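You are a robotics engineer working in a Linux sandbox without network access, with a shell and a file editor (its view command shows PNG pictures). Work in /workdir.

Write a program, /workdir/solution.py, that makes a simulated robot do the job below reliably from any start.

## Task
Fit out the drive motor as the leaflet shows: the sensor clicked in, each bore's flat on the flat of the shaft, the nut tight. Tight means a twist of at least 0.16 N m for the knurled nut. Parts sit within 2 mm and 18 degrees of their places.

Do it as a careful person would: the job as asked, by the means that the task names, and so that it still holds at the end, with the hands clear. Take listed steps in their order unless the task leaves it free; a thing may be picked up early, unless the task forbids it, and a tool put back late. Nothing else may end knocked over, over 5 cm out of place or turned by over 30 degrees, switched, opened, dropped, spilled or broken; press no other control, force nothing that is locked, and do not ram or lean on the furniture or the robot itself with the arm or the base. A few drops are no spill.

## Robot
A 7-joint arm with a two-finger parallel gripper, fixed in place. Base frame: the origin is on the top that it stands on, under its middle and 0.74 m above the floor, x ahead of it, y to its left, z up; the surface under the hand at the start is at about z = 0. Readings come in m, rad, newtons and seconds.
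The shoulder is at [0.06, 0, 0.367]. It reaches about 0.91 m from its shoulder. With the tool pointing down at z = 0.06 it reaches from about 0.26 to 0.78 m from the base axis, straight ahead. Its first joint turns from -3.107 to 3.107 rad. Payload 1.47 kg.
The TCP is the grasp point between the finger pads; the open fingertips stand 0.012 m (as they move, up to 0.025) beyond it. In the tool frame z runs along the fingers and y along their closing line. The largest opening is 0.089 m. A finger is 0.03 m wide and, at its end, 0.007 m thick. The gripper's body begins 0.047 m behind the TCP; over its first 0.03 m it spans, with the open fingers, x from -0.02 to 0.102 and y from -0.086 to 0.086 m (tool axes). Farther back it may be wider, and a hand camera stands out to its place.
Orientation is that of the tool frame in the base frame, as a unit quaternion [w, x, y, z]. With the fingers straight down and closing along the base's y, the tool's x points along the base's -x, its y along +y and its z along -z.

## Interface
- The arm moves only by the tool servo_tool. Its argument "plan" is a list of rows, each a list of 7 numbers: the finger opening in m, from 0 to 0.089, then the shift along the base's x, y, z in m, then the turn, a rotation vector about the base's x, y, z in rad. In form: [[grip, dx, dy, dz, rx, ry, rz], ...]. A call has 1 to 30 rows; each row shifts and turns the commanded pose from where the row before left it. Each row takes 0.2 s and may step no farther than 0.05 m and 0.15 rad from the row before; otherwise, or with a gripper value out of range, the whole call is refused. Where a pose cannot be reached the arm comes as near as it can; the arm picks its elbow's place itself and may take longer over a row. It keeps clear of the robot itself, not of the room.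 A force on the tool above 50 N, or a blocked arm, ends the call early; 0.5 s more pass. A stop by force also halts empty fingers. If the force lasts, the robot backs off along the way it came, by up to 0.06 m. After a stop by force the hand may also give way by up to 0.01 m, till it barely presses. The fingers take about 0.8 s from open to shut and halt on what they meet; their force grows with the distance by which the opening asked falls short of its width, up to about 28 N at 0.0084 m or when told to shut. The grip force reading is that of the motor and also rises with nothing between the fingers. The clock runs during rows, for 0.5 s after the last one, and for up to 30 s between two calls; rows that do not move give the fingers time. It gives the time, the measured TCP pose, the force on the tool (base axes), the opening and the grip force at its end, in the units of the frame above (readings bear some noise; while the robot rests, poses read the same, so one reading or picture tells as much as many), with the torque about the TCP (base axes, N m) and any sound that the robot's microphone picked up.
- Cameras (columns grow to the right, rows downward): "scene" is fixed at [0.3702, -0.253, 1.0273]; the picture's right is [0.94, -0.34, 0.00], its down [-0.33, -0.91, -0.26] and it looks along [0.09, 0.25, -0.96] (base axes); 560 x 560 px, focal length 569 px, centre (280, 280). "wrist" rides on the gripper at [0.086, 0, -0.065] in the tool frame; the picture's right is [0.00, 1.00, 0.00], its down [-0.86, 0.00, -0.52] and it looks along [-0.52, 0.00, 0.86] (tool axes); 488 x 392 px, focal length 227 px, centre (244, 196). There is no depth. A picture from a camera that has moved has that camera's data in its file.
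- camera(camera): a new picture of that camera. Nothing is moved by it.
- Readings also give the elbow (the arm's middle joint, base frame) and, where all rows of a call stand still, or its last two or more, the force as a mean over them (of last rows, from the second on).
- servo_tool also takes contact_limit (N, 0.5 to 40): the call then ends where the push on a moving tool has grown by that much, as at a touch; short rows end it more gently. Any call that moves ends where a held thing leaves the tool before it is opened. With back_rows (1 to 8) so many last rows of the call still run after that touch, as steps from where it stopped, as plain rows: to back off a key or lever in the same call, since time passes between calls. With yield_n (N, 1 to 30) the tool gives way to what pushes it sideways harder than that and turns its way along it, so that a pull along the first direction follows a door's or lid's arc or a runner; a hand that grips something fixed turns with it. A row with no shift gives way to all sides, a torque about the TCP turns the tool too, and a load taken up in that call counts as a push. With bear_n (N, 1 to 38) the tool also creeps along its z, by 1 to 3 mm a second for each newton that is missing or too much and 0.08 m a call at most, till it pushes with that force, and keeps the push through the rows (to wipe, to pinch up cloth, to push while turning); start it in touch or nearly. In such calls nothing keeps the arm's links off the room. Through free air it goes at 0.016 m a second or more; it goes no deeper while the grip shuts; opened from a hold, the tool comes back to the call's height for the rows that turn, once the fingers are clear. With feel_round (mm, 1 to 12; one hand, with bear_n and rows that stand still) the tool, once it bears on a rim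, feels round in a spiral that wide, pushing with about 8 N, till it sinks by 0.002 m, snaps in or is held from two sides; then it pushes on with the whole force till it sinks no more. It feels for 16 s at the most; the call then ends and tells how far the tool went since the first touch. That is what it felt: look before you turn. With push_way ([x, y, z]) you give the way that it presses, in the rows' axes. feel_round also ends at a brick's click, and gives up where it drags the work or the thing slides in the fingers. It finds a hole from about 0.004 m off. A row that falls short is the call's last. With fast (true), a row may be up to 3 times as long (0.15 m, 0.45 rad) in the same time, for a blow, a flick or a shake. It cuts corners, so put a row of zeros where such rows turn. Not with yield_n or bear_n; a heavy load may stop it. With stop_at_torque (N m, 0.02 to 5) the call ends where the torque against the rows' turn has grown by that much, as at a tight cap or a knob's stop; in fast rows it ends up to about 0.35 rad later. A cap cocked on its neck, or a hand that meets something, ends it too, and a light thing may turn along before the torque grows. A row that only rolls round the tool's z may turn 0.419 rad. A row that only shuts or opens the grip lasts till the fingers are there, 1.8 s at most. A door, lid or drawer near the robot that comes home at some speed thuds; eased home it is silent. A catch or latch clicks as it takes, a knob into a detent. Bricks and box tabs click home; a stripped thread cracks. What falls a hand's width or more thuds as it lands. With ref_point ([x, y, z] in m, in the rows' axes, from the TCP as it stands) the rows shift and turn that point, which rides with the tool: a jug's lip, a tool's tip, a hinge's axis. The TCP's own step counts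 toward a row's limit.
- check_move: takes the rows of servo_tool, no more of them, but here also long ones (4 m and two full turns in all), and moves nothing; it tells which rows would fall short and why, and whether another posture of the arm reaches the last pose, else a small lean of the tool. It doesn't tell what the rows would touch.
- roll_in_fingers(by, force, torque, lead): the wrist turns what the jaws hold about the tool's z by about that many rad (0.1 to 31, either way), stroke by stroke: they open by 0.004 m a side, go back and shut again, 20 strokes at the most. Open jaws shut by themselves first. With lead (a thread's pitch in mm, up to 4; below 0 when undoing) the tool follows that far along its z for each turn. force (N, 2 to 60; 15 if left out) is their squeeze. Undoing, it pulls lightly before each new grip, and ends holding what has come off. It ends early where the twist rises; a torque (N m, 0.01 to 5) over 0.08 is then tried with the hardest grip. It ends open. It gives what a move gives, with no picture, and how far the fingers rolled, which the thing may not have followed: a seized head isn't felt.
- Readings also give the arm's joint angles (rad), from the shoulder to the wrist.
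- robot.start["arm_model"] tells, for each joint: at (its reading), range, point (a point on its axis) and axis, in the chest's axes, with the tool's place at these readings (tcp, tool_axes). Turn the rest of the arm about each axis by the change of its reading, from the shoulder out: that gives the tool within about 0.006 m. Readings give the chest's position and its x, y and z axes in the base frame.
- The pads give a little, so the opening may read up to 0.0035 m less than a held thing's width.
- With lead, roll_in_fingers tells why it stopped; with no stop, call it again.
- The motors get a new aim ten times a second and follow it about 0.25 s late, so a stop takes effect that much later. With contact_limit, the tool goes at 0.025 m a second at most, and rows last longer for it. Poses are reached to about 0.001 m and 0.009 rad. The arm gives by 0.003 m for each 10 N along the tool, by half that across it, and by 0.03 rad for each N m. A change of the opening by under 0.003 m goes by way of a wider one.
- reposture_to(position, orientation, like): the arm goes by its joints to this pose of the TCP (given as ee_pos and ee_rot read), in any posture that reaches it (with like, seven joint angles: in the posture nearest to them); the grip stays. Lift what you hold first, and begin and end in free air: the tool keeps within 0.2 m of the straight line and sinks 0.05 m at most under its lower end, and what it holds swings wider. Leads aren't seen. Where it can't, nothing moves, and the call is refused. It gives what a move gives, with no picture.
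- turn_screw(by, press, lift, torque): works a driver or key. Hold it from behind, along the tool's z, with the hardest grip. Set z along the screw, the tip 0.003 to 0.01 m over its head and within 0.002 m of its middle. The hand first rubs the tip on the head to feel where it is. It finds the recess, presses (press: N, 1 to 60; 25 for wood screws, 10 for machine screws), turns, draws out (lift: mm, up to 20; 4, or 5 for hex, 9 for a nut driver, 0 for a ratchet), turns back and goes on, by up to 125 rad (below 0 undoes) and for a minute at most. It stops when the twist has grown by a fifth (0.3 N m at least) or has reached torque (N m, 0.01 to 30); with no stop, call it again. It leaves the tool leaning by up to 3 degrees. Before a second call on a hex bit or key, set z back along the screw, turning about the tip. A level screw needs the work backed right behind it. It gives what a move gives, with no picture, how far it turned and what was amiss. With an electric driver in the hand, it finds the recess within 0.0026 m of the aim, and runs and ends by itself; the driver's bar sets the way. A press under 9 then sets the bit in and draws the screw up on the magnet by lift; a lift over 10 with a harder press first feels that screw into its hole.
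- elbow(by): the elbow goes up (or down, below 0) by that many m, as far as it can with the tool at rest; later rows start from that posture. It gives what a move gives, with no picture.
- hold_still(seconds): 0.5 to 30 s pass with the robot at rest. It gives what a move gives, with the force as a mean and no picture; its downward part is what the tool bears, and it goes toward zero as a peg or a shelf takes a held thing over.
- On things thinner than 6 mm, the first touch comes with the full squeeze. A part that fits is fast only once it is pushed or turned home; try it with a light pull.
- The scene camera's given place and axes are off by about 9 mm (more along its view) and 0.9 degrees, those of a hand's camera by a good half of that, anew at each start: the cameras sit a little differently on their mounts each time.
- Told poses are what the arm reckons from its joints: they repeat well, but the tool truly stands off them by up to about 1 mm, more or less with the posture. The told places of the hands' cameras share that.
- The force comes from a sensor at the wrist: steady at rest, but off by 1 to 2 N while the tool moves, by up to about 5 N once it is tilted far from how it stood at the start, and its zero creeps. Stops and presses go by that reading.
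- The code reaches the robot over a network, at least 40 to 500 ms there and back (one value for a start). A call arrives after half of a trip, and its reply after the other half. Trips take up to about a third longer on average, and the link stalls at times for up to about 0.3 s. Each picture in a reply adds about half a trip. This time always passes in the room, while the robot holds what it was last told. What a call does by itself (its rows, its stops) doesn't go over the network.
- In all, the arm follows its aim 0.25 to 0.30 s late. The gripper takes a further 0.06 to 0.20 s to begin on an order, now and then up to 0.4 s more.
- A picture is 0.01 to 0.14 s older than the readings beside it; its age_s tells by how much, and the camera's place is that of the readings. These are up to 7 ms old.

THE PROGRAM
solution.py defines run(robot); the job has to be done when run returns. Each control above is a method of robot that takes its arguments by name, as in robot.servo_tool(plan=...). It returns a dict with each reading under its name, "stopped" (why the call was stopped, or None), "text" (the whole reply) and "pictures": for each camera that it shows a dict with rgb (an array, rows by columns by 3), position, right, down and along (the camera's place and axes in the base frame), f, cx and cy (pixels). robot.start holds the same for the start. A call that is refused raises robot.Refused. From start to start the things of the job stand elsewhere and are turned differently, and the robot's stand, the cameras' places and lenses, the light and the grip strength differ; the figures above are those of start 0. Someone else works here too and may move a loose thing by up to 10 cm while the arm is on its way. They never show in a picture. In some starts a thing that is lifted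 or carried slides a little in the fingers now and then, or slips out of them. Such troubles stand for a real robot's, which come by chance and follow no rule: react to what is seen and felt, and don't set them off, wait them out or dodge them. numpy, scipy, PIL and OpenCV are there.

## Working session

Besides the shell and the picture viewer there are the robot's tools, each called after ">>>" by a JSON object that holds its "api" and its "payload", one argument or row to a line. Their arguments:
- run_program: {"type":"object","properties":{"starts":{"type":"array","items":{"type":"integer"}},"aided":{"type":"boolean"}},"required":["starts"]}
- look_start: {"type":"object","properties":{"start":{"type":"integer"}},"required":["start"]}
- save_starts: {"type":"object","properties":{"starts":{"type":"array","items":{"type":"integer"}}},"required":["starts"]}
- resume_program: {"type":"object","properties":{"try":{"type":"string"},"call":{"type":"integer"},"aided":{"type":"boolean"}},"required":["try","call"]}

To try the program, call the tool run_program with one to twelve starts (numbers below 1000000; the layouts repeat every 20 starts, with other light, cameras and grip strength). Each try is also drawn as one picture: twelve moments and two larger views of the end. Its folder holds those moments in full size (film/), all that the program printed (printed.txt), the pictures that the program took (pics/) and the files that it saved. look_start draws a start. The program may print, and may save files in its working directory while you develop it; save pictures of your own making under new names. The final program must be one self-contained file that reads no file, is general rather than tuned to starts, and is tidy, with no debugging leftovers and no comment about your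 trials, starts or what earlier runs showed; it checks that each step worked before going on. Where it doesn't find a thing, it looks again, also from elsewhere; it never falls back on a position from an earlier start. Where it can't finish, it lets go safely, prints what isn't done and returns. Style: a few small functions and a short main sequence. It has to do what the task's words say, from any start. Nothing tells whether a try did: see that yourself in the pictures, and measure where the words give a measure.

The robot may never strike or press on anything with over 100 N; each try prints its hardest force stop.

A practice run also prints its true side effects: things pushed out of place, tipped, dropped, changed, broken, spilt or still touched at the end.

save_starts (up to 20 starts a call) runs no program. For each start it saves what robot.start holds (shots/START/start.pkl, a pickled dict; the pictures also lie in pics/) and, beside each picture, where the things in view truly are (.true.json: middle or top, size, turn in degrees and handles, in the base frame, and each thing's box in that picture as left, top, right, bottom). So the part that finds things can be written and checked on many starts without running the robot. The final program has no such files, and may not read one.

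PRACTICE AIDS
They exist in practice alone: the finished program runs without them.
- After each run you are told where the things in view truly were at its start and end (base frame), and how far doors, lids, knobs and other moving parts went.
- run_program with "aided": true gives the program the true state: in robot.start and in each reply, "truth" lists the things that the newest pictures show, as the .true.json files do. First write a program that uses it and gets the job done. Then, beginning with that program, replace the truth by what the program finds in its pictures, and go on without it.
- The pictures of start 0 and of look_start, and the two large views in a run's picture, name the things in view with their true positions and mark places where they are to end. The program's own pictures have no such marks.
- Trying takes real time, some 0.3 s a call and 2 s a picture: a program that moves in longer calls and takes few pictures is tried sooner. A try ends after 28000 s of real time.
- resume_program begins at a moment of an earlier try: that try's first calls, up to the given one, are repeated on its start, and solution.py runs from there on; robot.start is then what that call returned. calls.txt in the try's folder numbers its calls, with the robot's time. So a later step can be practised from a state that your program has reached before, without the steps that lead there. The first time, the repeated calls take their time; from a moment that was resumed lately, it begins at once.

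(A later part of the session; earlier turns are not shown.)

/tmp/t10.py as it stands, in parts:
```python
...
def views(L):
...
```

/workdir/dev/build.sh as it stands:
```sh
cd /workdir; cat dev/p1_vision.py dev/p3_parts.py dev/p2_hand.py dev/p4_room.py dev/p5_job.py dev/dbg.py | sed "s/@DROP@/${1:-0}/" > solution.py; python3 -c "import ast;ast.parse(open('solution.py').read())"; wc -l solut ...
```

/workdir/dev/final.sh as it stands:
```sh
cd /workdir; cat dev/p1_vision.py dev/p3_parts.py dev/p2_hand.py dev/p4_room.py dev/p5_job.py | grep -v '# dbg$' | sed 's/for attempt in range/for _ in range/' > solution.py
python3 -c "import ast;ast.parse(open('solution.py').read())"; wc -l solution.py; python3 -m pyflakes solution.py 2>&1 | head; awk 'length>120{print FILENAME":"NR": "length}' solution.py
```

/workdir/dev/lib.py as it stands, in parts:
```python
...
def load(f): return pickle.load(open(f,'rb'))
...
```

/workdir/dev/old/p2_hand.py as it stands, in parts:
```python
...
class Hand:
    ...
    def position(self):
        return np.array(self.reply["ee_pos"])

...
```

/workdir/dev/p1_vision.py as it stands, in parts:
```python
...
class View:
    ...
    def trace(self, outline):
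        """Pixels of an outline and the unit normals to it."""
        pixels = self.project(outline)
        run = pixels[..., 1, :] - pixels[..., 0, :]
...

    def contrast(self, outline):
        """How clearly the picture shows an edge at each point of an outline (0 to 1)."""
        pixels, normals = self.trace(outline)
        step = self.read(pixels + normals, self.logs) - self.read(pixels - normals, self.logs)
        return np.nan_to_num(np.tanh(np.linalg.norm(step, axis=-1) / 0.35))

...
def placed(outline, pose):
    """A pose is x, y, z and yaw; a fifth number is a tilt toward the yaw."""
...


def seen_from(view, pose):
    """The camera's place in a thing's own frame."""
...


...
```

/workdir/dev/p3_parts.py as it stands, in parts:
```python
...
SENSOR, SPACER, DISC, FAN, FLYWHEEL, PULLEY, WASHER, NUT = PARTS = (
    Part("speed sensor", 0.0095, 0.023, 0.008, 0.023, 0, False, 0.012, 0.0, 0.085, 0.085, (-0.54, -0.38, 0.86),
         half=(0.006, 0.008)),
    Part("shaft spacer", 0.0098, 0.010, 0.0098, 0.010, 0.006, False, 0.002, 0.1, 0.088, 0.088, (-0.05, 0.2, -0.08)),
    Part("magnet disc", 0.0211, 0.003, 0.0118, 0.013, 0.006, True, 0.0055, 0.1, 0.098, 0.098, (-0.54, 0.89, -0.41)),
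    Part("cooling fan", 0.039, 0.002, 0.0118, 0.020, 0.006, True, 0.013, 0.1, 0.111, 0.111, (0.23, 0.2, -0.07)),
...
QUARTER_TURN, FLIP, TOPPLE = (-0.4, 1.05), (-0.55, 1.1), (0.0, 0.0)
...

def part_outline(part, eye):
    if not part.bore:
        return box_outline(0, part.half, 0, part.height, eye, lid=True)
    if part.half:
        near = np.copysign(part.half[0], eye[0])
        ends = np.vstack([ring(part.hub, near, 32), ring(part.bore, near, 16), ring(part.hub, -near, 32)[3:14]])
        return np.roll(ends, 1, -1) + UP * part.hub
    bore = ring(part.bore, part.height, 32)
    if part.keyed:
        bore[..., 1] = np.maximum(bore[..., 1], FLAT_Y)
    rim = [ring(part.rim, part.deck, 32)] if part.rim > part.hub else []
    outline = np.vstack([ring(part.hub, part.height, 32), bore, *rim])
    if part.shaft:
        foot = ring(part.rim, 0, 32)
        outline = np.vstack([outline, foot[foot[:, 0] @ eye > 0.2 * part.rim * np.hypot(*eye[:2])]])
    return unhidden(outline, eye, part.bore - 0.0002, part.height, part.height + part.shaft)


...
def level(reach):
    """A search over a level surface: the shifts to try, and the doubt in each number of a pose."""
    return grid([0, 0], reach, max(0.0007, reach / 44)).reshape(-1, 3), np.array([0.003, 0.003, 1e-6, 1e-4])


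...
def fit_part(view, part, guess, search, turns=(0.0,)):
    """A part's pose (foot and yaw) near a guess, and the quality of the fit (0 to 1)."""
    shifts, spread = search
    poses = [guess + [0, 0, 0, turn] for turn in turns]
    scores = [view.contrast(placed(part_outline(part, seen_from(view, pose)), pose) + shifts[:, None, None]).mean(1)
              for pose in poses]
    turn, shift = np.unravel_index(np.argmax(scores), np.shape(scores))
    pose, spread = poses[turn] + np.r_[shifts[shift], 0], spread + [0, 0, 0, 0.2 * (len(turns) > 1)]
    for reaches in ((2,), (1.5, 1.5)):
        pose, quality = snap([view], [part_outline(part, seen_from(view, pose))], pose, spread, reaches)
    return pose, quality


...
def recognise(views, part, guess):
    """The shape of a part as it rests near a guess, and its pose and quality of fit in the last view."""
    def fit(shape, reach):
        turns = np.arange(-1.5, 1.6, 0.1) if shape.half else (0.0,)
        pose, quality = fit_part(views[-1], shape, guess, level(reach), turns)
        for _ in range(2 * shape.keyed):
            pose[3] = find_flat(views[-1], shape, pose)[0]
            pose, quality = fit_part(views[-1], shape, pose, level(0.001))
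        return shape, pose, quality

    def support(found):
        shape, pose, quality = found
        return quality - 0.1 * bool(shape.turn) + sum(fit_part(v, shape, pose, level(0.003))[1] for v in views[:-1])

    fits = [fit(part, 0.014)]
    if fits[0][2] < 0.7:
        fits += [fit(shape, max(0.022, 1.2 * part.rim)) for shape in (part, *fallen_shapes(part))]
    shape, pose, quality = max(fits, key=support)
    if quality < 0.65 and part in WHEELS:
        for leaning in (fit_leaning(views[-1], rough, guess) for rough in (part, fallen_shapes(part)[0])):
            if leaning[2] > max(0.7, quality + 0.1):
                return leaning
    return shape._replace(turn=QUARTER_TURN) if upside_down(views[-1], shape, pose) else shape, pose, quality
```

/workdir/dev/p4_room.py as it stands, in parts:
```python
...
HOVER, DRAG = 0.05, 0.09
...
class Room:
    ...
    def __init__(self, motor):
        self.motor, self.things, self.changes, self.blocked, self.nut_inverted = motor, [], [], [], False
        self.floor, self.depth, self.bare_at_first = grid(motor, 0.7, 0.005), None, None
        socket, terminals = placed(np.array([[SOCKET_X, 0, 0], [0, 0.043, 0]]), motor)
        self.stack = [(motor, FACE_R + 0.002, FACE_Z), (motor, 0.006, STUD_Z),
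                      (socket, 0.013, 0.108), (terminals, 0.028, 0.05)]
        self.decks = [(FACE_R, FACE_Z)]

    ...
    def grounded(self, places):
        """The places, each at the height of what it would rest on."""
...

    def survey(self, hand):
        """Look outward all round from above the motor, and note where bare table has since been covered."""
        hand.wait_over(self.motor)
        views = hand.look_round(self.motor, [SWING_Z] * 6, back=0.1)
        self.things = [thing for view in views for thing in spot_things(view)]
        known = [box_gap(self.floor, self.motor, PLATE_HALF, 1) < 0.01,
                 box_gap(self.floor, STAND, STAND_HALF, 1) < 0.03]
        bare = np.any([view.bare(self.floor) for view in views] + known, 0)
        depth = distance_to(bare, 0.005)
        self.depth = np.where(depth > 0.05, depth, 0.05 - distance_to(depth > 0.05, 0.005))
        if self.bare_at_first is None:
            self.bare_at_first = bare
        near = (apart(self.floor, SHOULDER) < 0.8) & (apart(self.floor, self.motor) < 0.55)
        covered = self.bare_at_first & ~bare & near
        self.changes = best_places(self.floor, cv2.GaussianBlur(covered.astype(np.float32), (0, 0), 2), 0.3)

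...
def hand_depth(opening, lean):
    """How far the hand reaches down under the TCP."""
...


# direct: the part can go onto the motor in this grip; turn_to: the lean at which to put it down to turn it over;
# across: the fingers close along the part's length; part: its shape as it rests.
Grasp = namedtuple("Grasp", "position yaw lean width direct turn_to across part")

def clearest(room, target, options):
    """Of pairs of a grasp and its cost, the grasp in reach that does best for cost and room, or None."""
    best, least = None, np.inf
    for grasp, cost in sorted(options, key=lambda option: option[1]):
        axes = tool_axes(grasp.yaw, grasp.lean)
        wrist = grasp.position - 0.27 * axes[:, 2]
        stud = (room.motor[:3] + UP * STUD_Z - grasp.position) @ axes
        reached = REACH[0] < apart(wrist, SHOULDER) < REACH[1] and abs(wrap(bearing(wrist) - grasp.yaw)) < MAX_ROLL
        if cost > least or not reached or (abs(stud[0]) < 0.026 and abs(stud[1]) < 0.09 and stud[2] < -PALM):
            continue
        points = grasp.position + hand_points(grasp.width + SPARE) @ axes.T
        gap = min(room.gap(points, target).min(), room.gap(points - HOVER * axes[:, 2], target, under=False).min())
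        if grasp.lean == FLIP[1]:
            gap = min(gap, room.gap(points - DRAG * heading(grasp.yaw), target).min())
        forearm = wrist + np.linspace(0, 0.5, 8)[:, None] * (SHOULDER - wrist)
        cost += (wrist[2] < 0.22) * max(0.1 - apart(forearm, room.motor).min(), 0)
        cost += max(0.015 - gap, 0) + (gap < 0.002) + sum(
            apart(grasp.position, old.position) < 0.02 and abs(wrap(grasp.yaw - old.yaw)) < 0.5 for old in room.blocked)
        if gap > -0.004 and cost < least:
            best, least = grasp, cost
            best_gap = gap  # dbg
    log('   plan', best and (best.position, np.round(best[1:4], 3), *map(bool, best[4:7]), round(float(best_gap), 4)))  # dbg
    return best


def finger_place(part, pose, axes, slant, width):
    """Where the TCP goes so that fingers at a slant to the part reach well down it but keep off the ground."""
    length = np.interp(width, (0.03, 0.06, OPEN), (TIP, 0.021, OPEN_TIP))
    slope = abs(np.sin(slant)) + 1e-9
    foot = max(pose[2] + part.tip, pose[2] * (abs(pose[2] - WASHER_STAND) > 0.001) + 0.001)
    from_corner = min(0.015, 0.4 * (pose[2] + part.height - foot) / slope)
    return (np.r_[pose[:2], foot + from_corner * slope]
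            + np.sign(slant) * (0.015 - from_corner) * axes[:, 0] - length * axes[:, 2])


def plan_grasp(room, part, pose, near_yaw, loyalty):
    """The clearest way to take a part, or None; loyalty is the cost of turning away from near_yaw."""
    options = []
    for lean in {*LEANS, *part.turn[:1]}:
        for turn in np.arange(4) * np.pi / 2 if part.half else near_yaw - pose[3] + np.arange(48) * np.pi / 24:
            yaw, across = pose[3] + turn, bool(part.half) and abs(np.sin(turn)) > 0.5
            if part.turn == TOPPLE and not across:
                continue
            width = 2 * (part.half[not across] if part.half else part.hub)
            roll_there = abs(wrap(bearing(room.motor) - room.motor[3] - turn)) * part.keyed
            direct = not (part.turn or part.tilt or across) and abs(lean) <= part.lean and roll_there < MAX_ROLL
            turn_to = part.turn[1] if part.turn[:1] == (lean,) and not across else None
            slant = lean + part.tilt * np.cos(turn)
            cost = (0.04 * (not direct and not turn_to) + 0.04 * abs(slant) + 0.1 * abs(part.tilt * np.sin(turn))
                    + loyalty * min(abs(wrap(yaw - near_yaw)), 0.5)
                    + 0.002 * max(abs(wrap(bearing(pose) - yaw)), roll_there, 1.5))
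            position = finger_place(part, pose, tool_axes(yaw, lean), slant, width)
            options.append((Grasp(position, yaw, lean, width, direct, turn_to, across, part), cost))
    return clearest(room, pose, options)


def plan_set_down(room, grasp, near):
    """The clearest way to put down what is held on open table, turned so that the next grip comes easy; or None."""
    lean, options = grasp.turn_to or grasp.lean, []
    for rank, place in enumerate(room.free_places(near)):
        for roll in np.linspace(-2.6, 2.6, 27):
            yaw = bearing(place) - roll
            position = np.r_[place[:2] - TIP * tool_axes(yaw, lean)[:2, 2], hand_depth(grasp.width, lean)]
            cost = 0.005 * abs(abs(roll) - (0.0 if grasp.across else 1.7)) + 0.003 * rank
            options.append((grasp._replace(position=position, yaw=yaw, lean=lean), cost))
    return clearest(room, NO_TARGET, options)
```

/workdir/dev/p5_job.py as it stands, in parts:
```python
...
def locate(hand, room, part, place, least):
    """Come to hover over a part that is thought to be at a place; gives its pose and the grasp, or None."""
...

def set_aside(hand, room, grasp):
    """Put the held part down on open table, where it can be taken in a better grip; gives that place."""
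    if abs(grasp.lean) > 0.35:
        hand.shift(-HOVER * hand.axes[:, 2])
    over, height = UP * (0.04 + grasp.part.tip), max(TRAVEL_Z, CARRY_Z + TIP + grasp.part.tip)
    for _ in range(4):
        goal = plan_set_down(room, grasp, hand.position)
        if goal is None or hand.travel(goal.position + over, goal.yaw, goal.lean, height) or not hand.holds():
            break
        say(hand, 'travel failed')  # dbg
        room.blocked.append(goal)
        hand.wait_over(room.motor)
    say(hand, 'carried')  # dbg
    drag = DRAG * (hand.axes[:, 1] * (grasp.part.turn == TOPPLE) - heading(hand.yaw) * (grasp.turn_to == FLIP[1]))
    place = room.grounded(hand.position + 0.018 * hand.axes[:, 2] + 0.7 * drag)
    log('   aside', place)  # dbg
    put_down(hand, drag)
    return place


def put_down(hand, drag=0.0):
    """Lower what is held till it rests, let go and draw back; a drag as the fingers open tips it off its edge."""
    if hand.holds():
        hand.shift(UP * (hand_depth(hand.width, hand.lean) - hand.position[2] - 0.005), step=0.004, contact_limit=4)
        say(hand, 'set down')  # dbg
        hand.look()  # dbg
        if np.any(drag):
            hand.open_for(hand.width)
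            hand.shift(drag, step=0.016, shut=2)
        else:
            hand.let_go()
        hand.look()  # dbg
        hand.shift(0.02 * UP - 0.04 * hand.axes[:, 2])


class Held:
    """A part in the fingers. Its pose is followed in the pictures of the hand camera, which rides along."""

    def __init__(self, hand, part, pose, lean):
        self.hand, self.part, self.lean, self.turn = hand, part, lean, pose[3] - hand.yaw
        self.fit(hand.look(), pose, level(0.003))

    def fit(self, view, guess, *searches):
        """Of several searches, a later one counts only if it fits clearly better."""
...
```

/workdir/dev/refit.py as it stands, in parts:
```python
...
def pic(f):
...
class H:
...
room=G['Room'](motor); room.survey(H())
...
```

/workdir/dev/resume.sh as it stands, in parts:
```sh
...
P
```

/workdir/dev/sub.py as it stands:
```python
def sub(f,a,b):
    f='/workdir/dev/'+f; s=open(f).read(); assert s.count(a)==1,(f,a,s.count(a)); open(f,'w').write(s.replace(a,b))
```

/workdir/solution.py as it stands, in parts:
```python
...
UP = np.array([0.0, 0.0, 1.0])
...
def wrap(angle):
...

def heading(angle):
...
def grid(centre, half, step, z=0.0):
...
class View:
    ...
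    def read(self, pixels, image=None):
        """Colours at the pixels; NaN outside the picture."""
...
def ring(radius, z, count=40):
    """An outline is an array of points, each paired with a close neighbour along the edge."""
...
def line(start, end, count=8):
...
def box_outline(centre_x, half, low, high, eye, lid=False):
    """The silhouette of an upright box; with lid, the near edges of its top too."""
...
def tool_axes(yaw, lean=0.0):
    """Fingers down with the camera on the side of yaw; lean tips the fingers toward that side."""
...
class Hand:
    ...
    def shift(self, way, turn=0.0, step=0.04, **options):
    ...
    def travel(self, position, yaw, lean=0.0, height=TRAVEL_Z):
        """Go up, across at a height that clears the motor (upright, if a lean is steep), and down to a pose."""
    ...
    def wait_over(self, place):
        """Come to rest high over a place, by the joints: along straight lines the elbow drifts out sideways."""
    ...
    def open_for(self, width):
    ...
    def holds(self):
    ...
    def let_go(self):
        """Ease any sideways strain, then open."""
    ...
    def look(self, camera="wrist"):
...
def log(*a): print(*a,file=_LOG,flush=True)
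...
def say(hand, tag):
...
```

View /tmp/a.png

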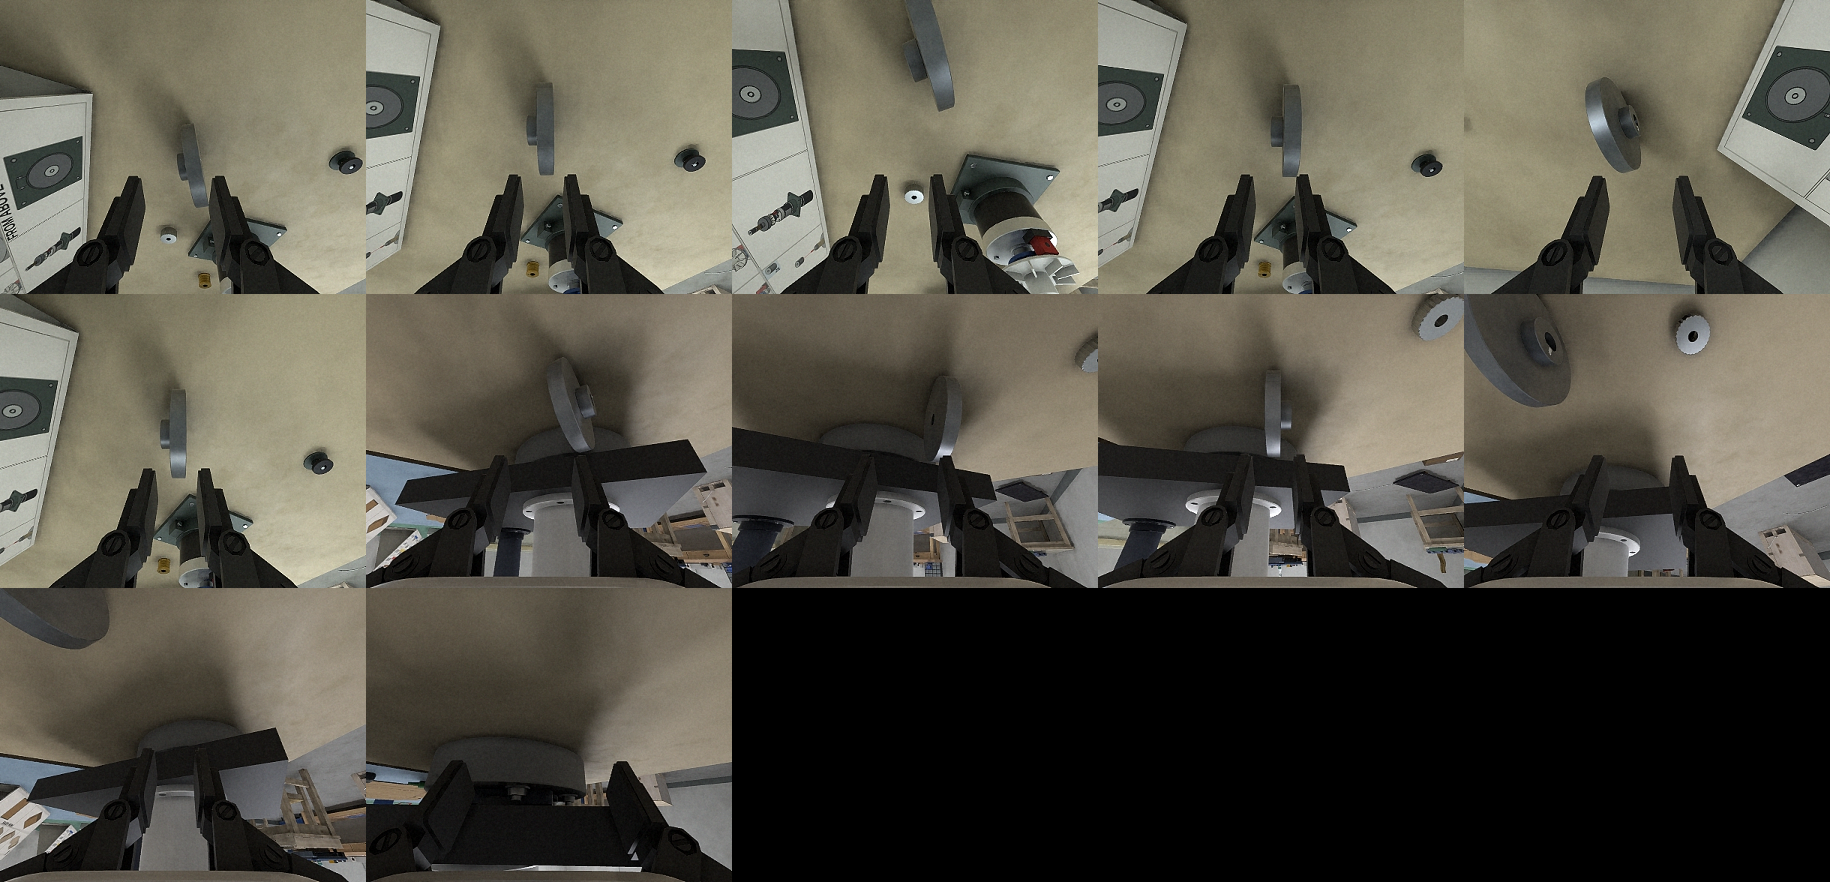

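```bash
cd /workdir/dev; python3 - <<'E'
from sub import sub
sub('p3_parts.py','''def part_outline(part, eye):
    if not part.bore:
        return box_outline(0, part.half, 0, part.height, eye, lid=True)
''','''def roller_outline(radius, back, front, eye):
    """What shows of a cylinder that lies along x."""
    side = np.arctan2(eye[2], eye[1]) + np.array([1, -1]) * np.arccos(radius / np.hypot(*eye[1:]))
    edges = [line(point + UP * back, point + UP * front, 6) for point in radius * heading(side)]
    for x, out in ((back, -1), (front, 1)):
        end = ring(radius, x, 28)
        edges.append(end[(end[:, 0, :2] @ eye[1:] > radius ** 2) | (out * (eye[0] - x) > 0.02)])
    return np.roll(np.vstack(edges), 1, -1)


def part_outline(part, eye):
    if not part.bore:
        return box_outline(0, part.half, 0, part.height, eye, lid=True)
    if part.turn == TOPPLE:
        face, axle = part.half[0], UP * part.rim
        hub = [roller_outline(FLYWHEEL.hub, face, FLYWHEEL.height - face, eye - axle)[::2]] * int(eye[0] > -0.03)
        return np.vstack([roller_outline(part.rim, -face, face, eye - axle), *hub]) + axle
''')
sub('p3_parts.py','''        turns = np.arange(-1.5, 1.6, 0.1) if shape.half else (0.0,)
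''','''        turns = np.arange(-1.5, 4.7 if shape.turn == TOPPLE else 1.6, 0.1) if shape.half else (0.0,)
''')
sub('p3_parts.py','max(0.0007, reach / 44)','max(0.0007, reach / 32)')
sub('p4_room.py','''# across: the fingers close along the part's length; part: its shape as it rests.
Grasp = namedtuple("Grasp", "position yaw lean width direct turn_to across part")''','''# across: the fingers close along the part's length; drag: the way to draw it over if it stands on its edge.
Grasp = namedtuple("Grasp", "position yaw lean width direct turn_to across drag")''')
sub('p4_room.py','''        gap = min(room.gap(points, target).min(), room.gap(points - HOVER * axes[:, 2], target, under=False).min())
        if grasp.lean == FLIP[1]:
            gap = min(gap, room.gap(points - DRAG * heading(grasp.yaw), target).min())
''','''        gap = min(room.gap(points, target).min(), room.gap(points - HOVER * axes[:, 2], target, under=False).min())
        if grasp.drag.any():
            gap = min(gap, room.gap(points + grasp.drag, target).min())
''')
sub('p4_room.py','''            slant = lean + part.tilt * np.cos(turn)
''','''            axes, slant = tool_axes(yaw, lean), lean + part.tilt * np.cos(turn)
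            drag = DRAG * axes[:, 1] * (part.turn == TOPPLE)
''')
sub('p4_room.py','''                    + loyalty * min(abs(wrap(yaw - near_yaw)), 0.5)
''','''                    + loyalty * min(abs(wrap(yaw - near_yaw)), 0.5) + 0.02 * (drag @ heading(pose[3]) > 0)
''')
sub('p4_room.py','''finger_place(part, pose, tool_axes(yaw, lean), slant, width)''','''finger_place(part, pose, axes, slant, width)''')
sub('p4_room.py','turn_to, across, part), cost','turn_to, across, drag), cost')
sub('p4_room.py','''            options.append((grasp._replace(position=position, yaw=yaw, lean=lean), cost))''','''            drag = -DRAG * heading(yaw) * (lean == FLIP[1])
            options.append((grasp._replace(position=position, yaw=yaw, lean=lean, drag=drag), cost))''')
sub('p4_room.py','''self.floor, self.depth, self.bare_at_first = grid(motor, 0.7, 0.005), None, None''','''self.floor, self.depth, self.once_bare = grid(motor, 0.7, 0.005), None, False''')
sub('p4_room.py','''        if self.bare_at_first is None:
            self.bare_at_first = bare
''','''        self.once_bare |= bare
''')
sub('p4_room.py','covered = self.bare_at_first & ~bare & near','covered = self.once_bare & ~bare & near')
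s=open('p5_job.py').read()
a=s.index('def set_aside'); b=s.index('class Held')
s=s[:a]+'''def set_aside(hand, room, grasp):
    """Put the held part down on open table, where it can be taken in a better grip; gives that place."""
    if grasp.drag.any():
        return room.grounded(put_down(hand, grasp.drag))
    if abs(grasp.lean) > 0.35:
        hand.shift(-HOVER * hand.axes[:, 2])
    for _ in range(4):
        goal = plan_set_down(room, grasp, hand.position)
        if goal is None or hand.travel(goal.position + UP * 0.045, goal.yaw, goal.lean) or not hand.holds():
            break
        say(hand, 'travel failed')  # dbg
        room.blocked.append(goal)
        hand.wait_over(room.motor)
    say(hand, 'carried')  # dbg
    return room.grounded(put_down(hand, (goal or grasp).drag))


def put_down(hand, drag=np.zeros(3)):
    """Lower what is held till it rests, let go (drawing it over, with a drag) and draw back; gives where it lies."""
    place = hand.position + 0.018 * hand.axes[:, 2] + 0.7 * drag
    log('   aside', place)  # dbg
    if hand.holds():
        hand.shift(UP * (hand_depth(hand.width, hand.lean) - hand.position[2] - 0.005), step=0.004, contact_limit=4)
        say(hand, 'set down')  # dbg
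        hand.look()  # dbg
        if drag.any():
            hand.open_for(hand.width)
            hand.shift(drag, step=0.016, shut=2)
        else:
            hand.let_go()
        hand.look()  # dbg
        hand.shift(0.02 * UP - 0.04 * hand.axes[:, 2])
    return place


'''+s[b:]
open('p5_job.py','w').write(s)
E
sed -i 's/room.bare_at_first=np.frombuffer(\(.*\)).reshape({bare.shape})/room.once_bare=np.frombuffer(\1).reshape({bare.shape}).copy()/' resume.sh; grep once_bare resume.sh
cd ..; sh dev/final.sh; cat > /tmp/rim.py <<'E'
import sys,glob,pickle,time,numpy as np
from multiprocessing import Pool
G={}; exec(open('/workdir/solution.py').read(),G)
FW=G['FLYWHEEL']
def one(a):
    f,off=a; d=pickle.load(open(f,'rb')); t=d['truth'].get(FW.name)
    if not t: return None
    v=G['View'](d['pic'],d['mount']); c=np.array(t['centre'])
    if np.linalg.norm(c[:2]-np.array(d['read']['ee_pos'][:2]))>0.09 or c[2]>0.06: return None
    rng=np.random.default_rng(off); g=np.r_[c[:2]+rng.uniform(-1,1,2)*(0.035 if t['tilt']>60 and t['tilt']<120 else 0.005),0,rng.uniform(-3,3)]
    t0=time.time(); s,p,q=G['recognise']([v],FW,g)
    kind='rim' if s.turn==G['TOPPLE'] else 'lean' if s.tilt else 'inv' if s.turn else 'up'
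    return f[14:],t['tilt'],kind,np.round((p[:2]-c[:2])*1000,1).tolist(),round(float(np.degrees(p[3])%360)),round(q,2),round(time.time()-t0,1)
fs=[f for f in sorted(glob.glob('/workdir/runs/0[2-9]*/d_*locate.pkl')) if int(f.split('/')[3][:3])>=int(sys.argv[1])]
fs=[f for f in fs if pickle.load(open(f,'rb'))['part']==FW.name]
with Pool(8) as P: R=[r for r in P.map(one,[(f,k) for k,f in enumerate(fs)],1) if r]
import collections; print(collections.Counter((round(r[1]/45)*45,r[2]) for r in R))
for r in R:
    want={0:'up',90:'rim',180:'inv'}.get(round(r[1]/10)*10,'lean')
    if want=='rim' or want!=r[2] or np.hypot(*r[3])>4: print(r)
E
nproc; time python3 /tmp/rim.py 38
```

```text
    room.once_bare=np.frombuffer(zlib.decompress({zlib.compress(bare.tobytes())!r}),bool).reshape({bare.shape}).copy()
1067 solution.py
python3.13: No module named pyflakes
2
Counter({(0, 'up'): 95, (180, 'inv'): 17, (90, 'rim'): 11, (0, 'lean'): 3, (45, 'lean'): 2, (90, 'up'): 2, (180, 'up'): 1})
('046_start140/d_063_wrist_locate.pkl', 25, 'lean', [2.7, 4.8], 59, np.float64(0.73), 20.3)
('046_start140/d_064_wrist_locate.pkl', 25, 'lean', [3.0, 4.6], 58, np.float64(0.93), 18.1)
('046_start147/d_074_wrist_locate.pkl', 22, 'lean', [5.3, 2.3], 18, np.float64(0.82), 18.9)
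('046_start147/d_075_wrist_locate.pkl', 22, 'lean', [5.7, 2.4], 19, np.float64(0.91), 19.6)
('057_start175/d_128_wrist_locate.pkl', 175, 'up', [58.1, -6.8], 250, np.float64(0.36), 23.1)
('057_start175/d_129_wrist_locate.pkl', 175, 'inv', [45.5, -30.2], 264, np.float64(0.38), 24.5)
('057_start175/d_132_wrist_locate.pkl', 90, 'rim', [-2.4, -4.3], 76, np.float64(0.67), 12.9)
('057_start175/d_133_wrist_locate.pkl', 90, 'rim', [-3.1, -3.8], 76, np.float64(0.62), 23.7)
('057_start175/d_141_wrist_locate.pkl', 90, 'rim', [-3.9, -3.9], 75, np.float64(0.67), 16.8)
('057_start175/d_160_wrist_locate.pkl', 90, 'rim', [-3.1, -4.1], 75, np.float64(0.59), 23.2)
('058_start175/d_013_wrist_locate.pkl', 90, 'rim', [-2.9, -3.5], 76, np.float64(0.65), 12.0)
('058_start175/d_014_wrist_locate.pkl', 90, 'up', [-87.5, -16.0], 167, np.float64(0.28), 23.1)
('058_start175/d_015_wrist_locate.pkl', 90, 'rim', [-2.2, -4.1], 76, np.float64(0.53), 22.3)
('058_start175/d_016_wrist_locate.pkl', 90, 'rim', [-2.4, -4.0], 76, np.float64(0.7), 16.2)
('058_start175/d_031_wrist_locate.pkl', 90, 'rim', [-2.1, -3.9], 76, np.float64(0.68), 16.3)
('058_start175/d_032_wrist_locate.pkl', 90, 'rim', [-2.6, -3.9], 76, np.float64(0.73), 15.0)
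('059_start70/d_013_wrist_locate.pkl', 90, 'rim', [0.5, 4.1], 279, np.float64(0.51), 17.4)
('059_start70/d_028_wrist_locate.pkl', 90, 'up', [-25.2, 3.9], 75, np.float64(0.33), 15.4)
('059_start70/d_029_wrist_locate.pkl', 90, 'rim', [1.6, 4.4], 280, np.float64(0.77), 11.8)<string>:327: RuntimeWarning: invalid value encountered in arccos
<string>:327: RuntimeWarning: invalid value encountered in arccos
<string>:327: RuntimeWarning: invalid value encountered in arccos
<string>:327: RuntimeWarning: invalid value encountered in arccos

real	1m47.013s
user	3m10.856s
sys	0m13.897s
```

```bash
cd /workdir/dev; python3 - <<'E'
from sub import sub
sub('p3_parts.py','np.arccos(radius / np.hypot(*eye[1:]))','np.arccos(min(radius / np.hypot(*eye[1:]), 1))')
sub('p3_parts.py','fit(shape, max(0.022, 1.2 * part.rim))','fit(shape, max(0.022, 0.55 * shape.height))')
E
cd ..; sh dev/final.sh 2>&1 | grep -v pyfl; cat > /tmp/rim2.py <<'E'
import sys,glob,pickle,time,numpy as np
from multiprocessing import Pool
G={}; exec(open('/workdir/solution.py').read(),G)
FW=G['FLYWHEEL']; S=G['fallen_shapes'](FW)[1]
def one(a):
    f,off=a; d=pickle.load(open(f,'rb')); t=d['truth'].get(FW.name)
    v=G['View'](d['pic'],d['mount']); rng=np.random.default_rng(off)
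    rim=bool(t) and 80<t['tilt']<100 and np.linalg.norm(np.array(t['centre'][:2])-d['read']['ee_pos'][:2])<0.09
    c=np.array(t['centre'][:2]) if rim else np.array(d['read']['ee_pos'][:2])
    out=[]
    for k in range(4 if rim else 1):
        g=np.r_[c+rng.uniform(-1,1,2)*0.035*rim,0,rng.uniform(-3,3)]
        p,q=G['fit_part'](v,S,g,G['level'](0.55*S.height),np.arange(-1.5,4.7,0.1)); out.append((round(float(q),2),round(float(np.linalg.norm(p[:2]-c))*1000)))
    return rim,f[14:36],out
fs=[f for f in sorted(glob.glob('/workdir/runs/05[7-9]*/d_*locate.pkl'))]
fs=[f for f in fs if pickle.load(open(f,'rb'))['part']==FW.name]
with Pool(2) as P: R=P.map(one,[(f,k) for k,f in enumerate(fs)],1)
print(sorted(r[2][0][0] for r in R if not r[0]))
for r in R:
    if r[0]: print(r[1:])
E
time python3 /tmp/rim2.py
```

```text
1067 solution.py
[0.17, 0.18, 0.2, 0.23, 0.24, 0.24, 0.24, 0.24, 0.25, 0.25, 0.26, 0.27, 0.27, 0.29, 0.29, 0.29, 0.3, 0.3, 0.31, 0.33, 0.34, 0.36, 0.36, 0.37, 0.4, 0.41, 0.5, 0.5]
('057_start175/d_132_wri', [(0.69, 5), (0.69, 5), (0.65, 5), (0.65, 5)])
('057_start175/d_133_wri', [(0.64, 5), (0.43, 6), (0.42, 74), (0.58, 5)])
('057_start175/d_141_wri', [(0.64, 5), (0.34, 37), (0.3, 53), (0.43, 6)])
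('057_start175/d_160_wri', [(0.62, 5), (0.47, 56), (0.42, 63), (0.25, 35)])
('058_start175/d_013_wri', [(0.67, 5), (0.71, 5), (0.28, 64), (0.51, 5)])
('058_start175/d_014_wri', [(0.7, 5), (0.21, 81), (0.68, 5), (0.7, 5)])
('058_start175/d_015_wri', [(0.47, 5), (0.51, 5), (0.53, 5), (0.56, 5)])
('058_start175/d_016_wri', [(0.72, 5), (0.7, 5), (0.38, 4), (0.7, 5)])
('058_start175/d_031_wri', [(0.71, 4), (0.68, 4), (0.65, 4), (0.63, 4)])
('058_start175/d_032_wri', [(0.35, 76), (0.3, 74), (0.51, 5), (0.51, 5)])
('059_start70/d_013_wris', [(0.51, 4), (0.49, 4), (0.52, 4), (0.52, 4)])
('059_start70/d_028_wris', [(0.67, 5), (0.63, 5), (0.65, 5), (0.57, 5)])
('059_start70/d_029_wris', [(0.75, 5), (0.56, 4), (0.36, 10), (0.75, 5)])
real	2m7.352s
user	3m53.210s
sys	0m17.543s
```

```bash
cd /workdir/dev; python3 - <<'E'
from sub import sub
sub('p1_vision.py','''    def contrast(self, outline):
        """How clearly the picture shows an edge at each point of an outline (0 to 1)."""
        pixels, normals = self.trace(outline)
        step = self.read(pixels + normals, self.logs) - self.read(pixels - normals, self.logs)''','''    def contrast(self, outline, span=1):
        """How clearly the picture shows an edge within span pixels of each point of an outline (0 to 1)."""
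        pixels, normals = self.trace(outline)
        step = self.read(pixels + span * normals, self.logs) - self.read(pixels - span * normals, self.logs)''')
sub('p3_parts.py','''    poses = [guess + [0, 0, 0, turn] for turn in turns]
    scores = [view.contrast(placed(part_outline(part, seen_from(view, pose)), pose) + shifts[:, None, None]).mean(1)
              for pose in poses]
''','''    poses, span = [guess + [0, 0, 0, turn] for turn in turns], 1 + (part.turn == TOPPLE)
    outlines = [placed(part_outline(part, seen_from(view, pose)), pose) for pose in poses]
    scores = [view.contrast(outline + shifts[:, None, None], span).mean(1) for outline in outlines]
''')
sub('p3_parts.py','for reaches in ((2,), (1.5, 1.5)):','for reaches in ((2 * span,), (1.5, 1.5)):')
E
cd ..; sh dev/final.sh 2>&1 | grep -v pyfl; time python3 /tmp/rim2.py
```

```text
1067 solution.py
[0.12, 0.16, 0.2, 0.22, 0.22, 0.24, 0.24, 0.25, 0.25, 0.27, 0.28, 0.29, 0.29, 0.31, 0.31, 0.32, 0.32, 0.33, 0.34, 0.34, 0.35, 0.35, 0.35, 0.36, 0.36, 0.37, 0.38, 0.38]
('057_start175/d_132_wri', [(0.69, 5), (0.64, 5), (0.65, 5), (0.64, 5)])
('057_start175/d_133_wri', [(0.62, 5), (0.42, 75), (0.3, 66), (0.58, 5)])
('057_start175/d_141_wri', [(0.68, 5), (0.33, 4), (0.28, 32), (0.44, 5)])
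('057_start175/d_160_wri', [(0.59, 5), (0.59, 5), (0.56, 5), (0.59, 5)])
('058_start175/d_013_wri', [(0.67, 5), (0.65, 5), (0.46, 86), (0.53, 5)])
('058_start175/d_014_wri', [(0.7, 5), (0.7, 5), (0.7, 5), (0.7, 5)])
('058_start175/d_015_wri', [(0.53, 5), (0.53, 5), (0.53, 5), (0.55, 5)])
('058_start175/d_016_wri', [(0.74, 5), (0.74, 5), (0.36, 4), (0.7, 5)])
('058_start175/d_031_wri', [(0.67, 4), (0.7, 4), (0.65, 4), (0.67, 4)])
('058_start175/d_032_wri', [(0.73, 5), (0.73, 5), (0.51, 5), (0.73, 5)])
('059_start70/d_013_wris', [(0.52, 4), (0.49, 4), (0.49, 4), (0.49, 4)])
('059_start70/d_028_wris', [(0.65, 5), (0.65, 5), (0.65, 5), (0.65, 5)])
('059_start70/d_029_wris', [(0.75, 5), (0.75, 5), (0.38, 10), (0.73, 5)])
real	2m6.910s
user	3m45.532s
sys	0m23.214s
```

```bash
cd /workdir/dev; python3 - <<'E'
from sub import sub
sub('p3_parts.py','''        return quality - 0.1 * bool(shape.turn) + sum(fit_part(v, shape, pose, level(0.003))[1] for v in views[:-1])''','''        doubt = 1.0 if shape.turn == TOPPLE and quality < 0.42 else 0.1 * bool(shape.turn)
        return quality - doubt + sum(fit_part(view, shape, pose, level(0.003))[1] for view in views[:-1])''')
E
cd ..; sh dev/resume.sh runs/024_start70 4 5
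```

```text
1181 solution.py[ 4.59484527e-01 -2.05884881e-01  1.16520517e-06  5.48101560e+00] [-6.76906135e-03 -1.40476356e-03  7.12939247e-03  5.84558412e-03
  7.40389238e-03 -2.56767801e-05] 0.8322368421052632 0.4542115728017629
```

>>> {"api": "resume_program", "payload": {
  "try": "024_start70",
  "call": 172,
  "aided": true
}}

```text
start 70: the program ran to its end; ended at 699 s after 205 calls; force stops 0; side effects: none; picture: runs/060_start70/film.png
truly, at the start (base frame, m): shaft spacer middle [0.435, -0.029, 0.005], turned -6.0 degrees; magnet disc middle [0.67, -0.314, 0.007], turned -112.0 degrees; cooling fan middle [0.514, -0.481, 0.01], turned 77.0 degrees; iron flywheel middle [0.28, -0.02, 0.012], turned -35.0 degrees; belt pulley middle [0.403, 0.033, 0.01], turned -53.0 degrees; thrust washer middle [0.58, -0.396, 0.014], turned -45.0 degrees; speed sensor middle [0.564, -0.304, 0.012], turned 99.0 degrees; knurled nut middle [0.284, -0.148, 0.007], turned -103.0 degrees
truly, at the end (base frame, m): iron flywheel middle [0.459, -0.205, 0.143], turned -52.0 degrees; belt pulley middle [0.403, 0.033, 0.01], turned -53.0 degrees; thrust washer middle [0.58, -0.396, 0.014], turned -45.0 degrees; knurled nut middle [0.284, -0.148, 0.007], turned -103.0 degrees; motor leaflet middle [0.618, 0.065, 0.133], turned -50.0 degrees
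All parts are on and the nut is tight.
```

```bash
cd /workdir; cut -c1-170 runs/060_start70/log.txt | head -40; sh dev/resume.sh runs/021_start45 4 5
```

```text
   guess
iron flywheel 0
   note ([0.184, -0.038, 0.041], 90, 12) [array([ 0.1795, -0.0009,  0.    ])]
   guess
   plan (array([0.1845, 0.001 , 0.0429]), array([ 6.631, -0.4  ,  0.03 ]), False, False, False, 0.0153)
   #13 seen-true(hand axes) [ 1.2  4.6 16. ] yaw 88.9 q 0.49 true in hand [ -32.5  -36.4 -148.5] -8.6 tilt 90 askew 
   plan (array([ 0.1932, -0.0316,  0.0909]), array([ 6.456, -0.4  ,  0.013]), False, False, True, 0.0291)
   #14 seen-true(hand axes) [ 2.7  4.1 16. ] yaw -91.6 q 0.73 true in hand [ -29.9   -4.3 -153.2] 1.0 tilt 90 askew 
   plan (array([ 0.1955, -0.0319,  0.0909]), array([ 6.448, -0.4  ,  0.013]), False, False, True, 0.0316)
   gripped: t=384.2 p=[0.1954, -0.0323, 0.0907] F=[0.0, 0.5, 0.2] w=0.0131 q=[-0.1, -0.1, -0.0, 3.1, -0.2, 0.6, -0.1]
   aside [ 0.1988 -0.0955  0.0741]
   set down: t=385.4 p=[0.1954, -0.0323, 0.0907] F=[-0.2, 0.5, 0.4] w=0.0128 q=[-0.1, -0.1, -0.0, 3.1, -0.2, 0.6, -0.1] stopped in row 2: the force on the tool changed by
iron flywheel 1
   plan (array([ 0.2038, -0.0953,  0.0415]), array([ 6.332, -0.2  ,  0.03 ]), False, False, False, 0.0225)
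   #17 seen-true(hand axes) [-5.3 36.1 -0. ] yaw 131.0 q 0.28 true in hand [ -17.9  -26.  -134.2] 25.5 tilt 180  
   plan (array([ 0.1961, -0.0849,  0.0423]), array([ 6.332, -0.3  ,  0.03 ]), False, False, False, 0.0243)
   #18 seen-true(hand axes) [-19.   34.3   0. ] yaw -92.0 q 0.29 true in hand [-16.7 -35.3 -90.7] 24.9 tilt 180  
   plan (array([ 0.1821, -0.0874,  0.0423]), array([ 6.332, -0.3  ,  0.03 ]), False, False, False, 0.021)
   #19 seen-true(hand axes) [-32.1  22.4   0. ] yaw -92.0 q 0.25 true in hand [ -0.7 -34.1 -90.1] 25.6 tilt 180 askew 
   plan (array([ 0.1706, -0.0997,  0.0206]), array([ 6.332, -0.55 ,  0.087]), False, True, False, 0.0168)
   #20 seen-true(hand axes) [-41.3  43.6   0. ] yaw -92.0 q 0.39 true in hand [ -0.7 -23.  -62.9] 25.2 tilt 180 askew 
   plan (array([ 0.1602, -0.0791,  0.0206]), array([ 6.332, -0.55 ,  0.087]), False, True, False, 0.009)
   #21 seen-true(hand axes) [-46.2  47.6   0. ] yaw -92.0 q 0.38 true in hand [  8.5 -43.5 -63.5] 24.9 tilt 180 askew 
   plan (array([ 0.1549, -0.0757,  0.0206]), array([ 6.332, -0.55 ,  0.087]), False, True, False, 0.0084)
   no grip: t=469.9 p=[0.1683, -0.0761, 0.0421] F=[-0.6, -0.1, 1.2] w=0.0887 q=[-0.6, 0.3, 0.2, 2.9, -0.6, 0.5, 0.1] stopped in row 5: the force on the tool changed by as
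   plan (array([ 0.1544, -0.0754,  0.0431]), array([3.242, 0.5  , 0.03 ]), False, False, False, 0.0055)
   #23 seen-true(hand axes) [ 25.3 -39.9   0. ] yaw -37.2 q 0.38 true in hand [ -14.4   49.1 -131. ] -157.6 tilt 180 askew 
   plan (array([ 0.1745, -0.084 ,  0.0206]), array([ 6.253, -0.55 ,  0.087]), False, True, False, 0.0236)
   #24 seen-true(hand axes) [-50.8  32.3   0. ] yaw -108.0 q 0.32 true in hand [ -3.  -36.3 -62.9] 29.7 tilt 180  
   plan (array([ 0.1533, -0.0874,  0.0431]), array([9.394, 0.5  , 0.03 ]), False, False, False, 0.0057)
   #25 seen-true(hand axes) [ 37.9 -28.9   0. ] yaw 99.0 q 0.3 true in hand [-20.2  32.7 -87.5] -150.3 tilt 180  
   plan (array([ 0.1661, -0.0912,  0.0431]), array([9.394, 0.5  , 0.03 ]), False, False, False, 0.0085)
   no grip: t=543.2 p=[0.1713, -0.092, 0.0517] F=[0.4, 0.4, 1.9] w=0.0436 q=[-0.2, 0.2, -0.2, 3.0, -0.4, 0.5, 3.1] stopped in row 9: the force on the tool changed by as m
   plan (array([ 0.1657, -0.0928,  0.0423]), array([ 5.984, -0.3  ,  0.03 ]), False, False, False, 0.0076)
   #27 seen-true(hand axes) [-37.2  14.8   0. ] yaw -72.0 q 0.19 true in hand [  23.   -16.4 -133.2] 45.3 tilt 180  
   note ([0.197, -0.121, 0.012], 180, 33) [array([ 0.1945, -0.1159,  0.    ]), array([ 0.1945, -0.1109,  0.    ])]
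   guess [ 0.1907 -0.114   0.    ]
   plan (array([ 0.1941, -0.1176,  0.0415]), array([-0.81, -0.2 ,  0.03]), False, False, False, 0.0156)
   #34 seen-true(hand axes) [ 0.6 -1.2  0. ] yaw 135.6 q 0.81 true in hand [  -5.3   -0.9 -134.5] 74.5 tilt 180 askew 
   plan (array([ 0.2004, -0.1276,  0.0206]), array([ 5.343, -0.55 ,  0.087]), False, True, False, 0.0174)
1181 solution.py[4.19737008e-01 2.78100559e-01 1.83610464e-06 1.82137127e-03] [ 0.00139913  0.00224514 -0.00118848 -0.0008244  -0.0040886   0.00346818] 0.831946755407654 0.44487785109104494
```

>>> {"api": "resume_program", "payload": {
  "try": "021_start45",
  "call": 362,
  "aided": true
}}

```text
start 45: the program ran to its end; ended at 1058 s after 139 calls; force stops 0; side effects: none; picture: runs/061_start45/film.png
truly, at the start (base frame, m): shaft spacer middle [0.113, 0.477, 0.005], turned -30.0 degrees; magnet disc middle [0.487, 0.128, 0.007], turned -144.0 degrees; cooling fan middle [0.495, 0.422, 0.01], turned -172.0 degrees; iron flywheel middle [0.154, 0.286, 0.012], turned 24.0 degrees; belt pulley middle [0.255, 0.423, 0.01], turned 74.0 degrees; thrust washer middle [0.64, 0.23, 0.014], turned 0.0 degrees; speed sensor middle [0.522, 0.266, 0.012], turned -102.0 degrees; knurled nut middle [0.404, 0.133, 0.007], turned 101.0 degrees; remote control middle [-0.285, 0.305, 0.009], turned -6.0 degrees
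truly, at the end (base frame, m): cooling fan middle [0.42, 0.28, 0.121], turned 6.0 degrees; iron flywheel middle [0.42, 0.279, 0.143], turned -8.0 degrees; belt pulley middle [0.255, 0.423, 0.01], turned 74.0 degrees; thrust washer middle [0.64, 0.23, 0.014], turned 0.0 degrees; speed sensor middle [0.451, 0.28, 0.097], turned 0.0 degrees; knurled nut middle [0.404, 0.133, 0.007], turned 101.0 degrees; motor leaflet middle [0.377, 0.597, 0.133], turned 3.0 degrees
truly, parts that move: service kit box inner wall turns from 90 (shut) to 0 (open) degrees: -0 at the start, -0 to -0 on the way, -0 at the end; service kit box right front ear turns from 90 (shut) to 0 (open) degrees: -0 at the start, -0 to -0 on the way, -0 at the end; service kit box wall top turns from 90 (shut) to 0 (open) degrees: -0 at the start, -0 to -0 on the way, -0 at the end; service kit box front wall turns from 90 (shut) to 0 (open) degrees: -0 at the start, -0 to -0 on the way, -0 at the end
All parts are on and the nut is tight.
```

```bash
cd /workdir; python3 dev/events.py runs/060_* runs/061_* | sed 's/\[array[^|]*\])\]//g'; python3 - <<'E'
import re,glob,pickle,numpy as np
for d in sorted(glob.glob('runs/0[4-6]*')):
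    fs=sorted(glob.glob(d+'/d_*put_down.pkl'))
    for f in fs:
        a=pickle.load(open(f,'rb'))
        if abs(a['lean']-1.1)<0.03 and a['read']['grip_width']>0.035 and a['part'] in a['truth']:
            n=int(f.split('/')[-1][2:5]); nx=glob.glob(d+'/d_%03d_*put_down.pkl'%(n+1))
            if not nx: continue
            for g in sorted(glob.glob(d+'/d_*.pkl'))[n+1:n+8]:
                b=pickle.load(open(g,'rb')); t=b['truth'].get(a['part'])
                if t:
                    h=np.array([np.cos(a['yaw']),np.sin(a['yaw'])]); o=np.array(t['centre'][:2])-a['read']['ee_pos'][:2]
                    print(d[5:],a['part'].split()[1],'back %.0f side %.0f tilt %d'%(-1000*(o@h-0.016),1000*(h[0]*o[1]-h[1]*o[0]),t['tilt']),end=' | '); break
E
```

```text
060_start70 flywheel0 ([0.184, -0.038, 0.041], 90, 12)  askew90 aside | flywheel1 q0.28 askew180 q0.25 askew180 NO GRIP@0.042 askew180 q0.32 NO GRIP@0.052 q0.19 ([0.197, -0.121, 0.012], 180, 33)  askew180 aside | flywheel2 SLID[ 0.8 -0.6 -3.2 -4.1]t1
061_start45 flywheel0 ([-0.075, 0.366, 0.041], 90, 12)  TRAVEL FAILED@0.212 TRAVEL FAILED@0.219 askew90 aside | flywheel1 SLID[ 0.4 -0.3 -5.2 -5. ]t3
041_start123 fan back 59 side -9 tilt 0 | 046_start157 disc back 42 side -0 tilt 0 | 047_start145 flywheel back -50 side 8 tilt 180 | 048_start160 disc back 46 side -1 tilt 0 | 048_start160 fan back 80 side -3 tilt 0 | 048_start162 disc back 39 side -4 tilt 0 | 048_start162 fan back 76 side 7 tilt 0 | 048_start165 disc back 44 side 1 tilt 0 | 048_start165 fan back 79 side 6 tilt 0 | 048_start171 disc back 42 side -0 tilt 0 | 048_start171 fan back 67 side -1 tilt 0 | 049_start145 flywheel back 88 side -1 tilt 0 | 057_start175 disc back -5 side -7 tilt 180 | 057_start175 disc back -6 side 1 tilt 180 | 057_start175 disc back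 -2 side -6 tilt 180 | 057_start175 disc back 50 side 2 tilt 0 | 057_start175 flywheel back 43 side -5 tilt 90 | 057_start177 disc back 49 side 1 tilt 0 | 057_start177 flywheel back 95 side 3 tilt 0 | 060_start70 flywheel back 87 side -2 tilt 0 | 
```

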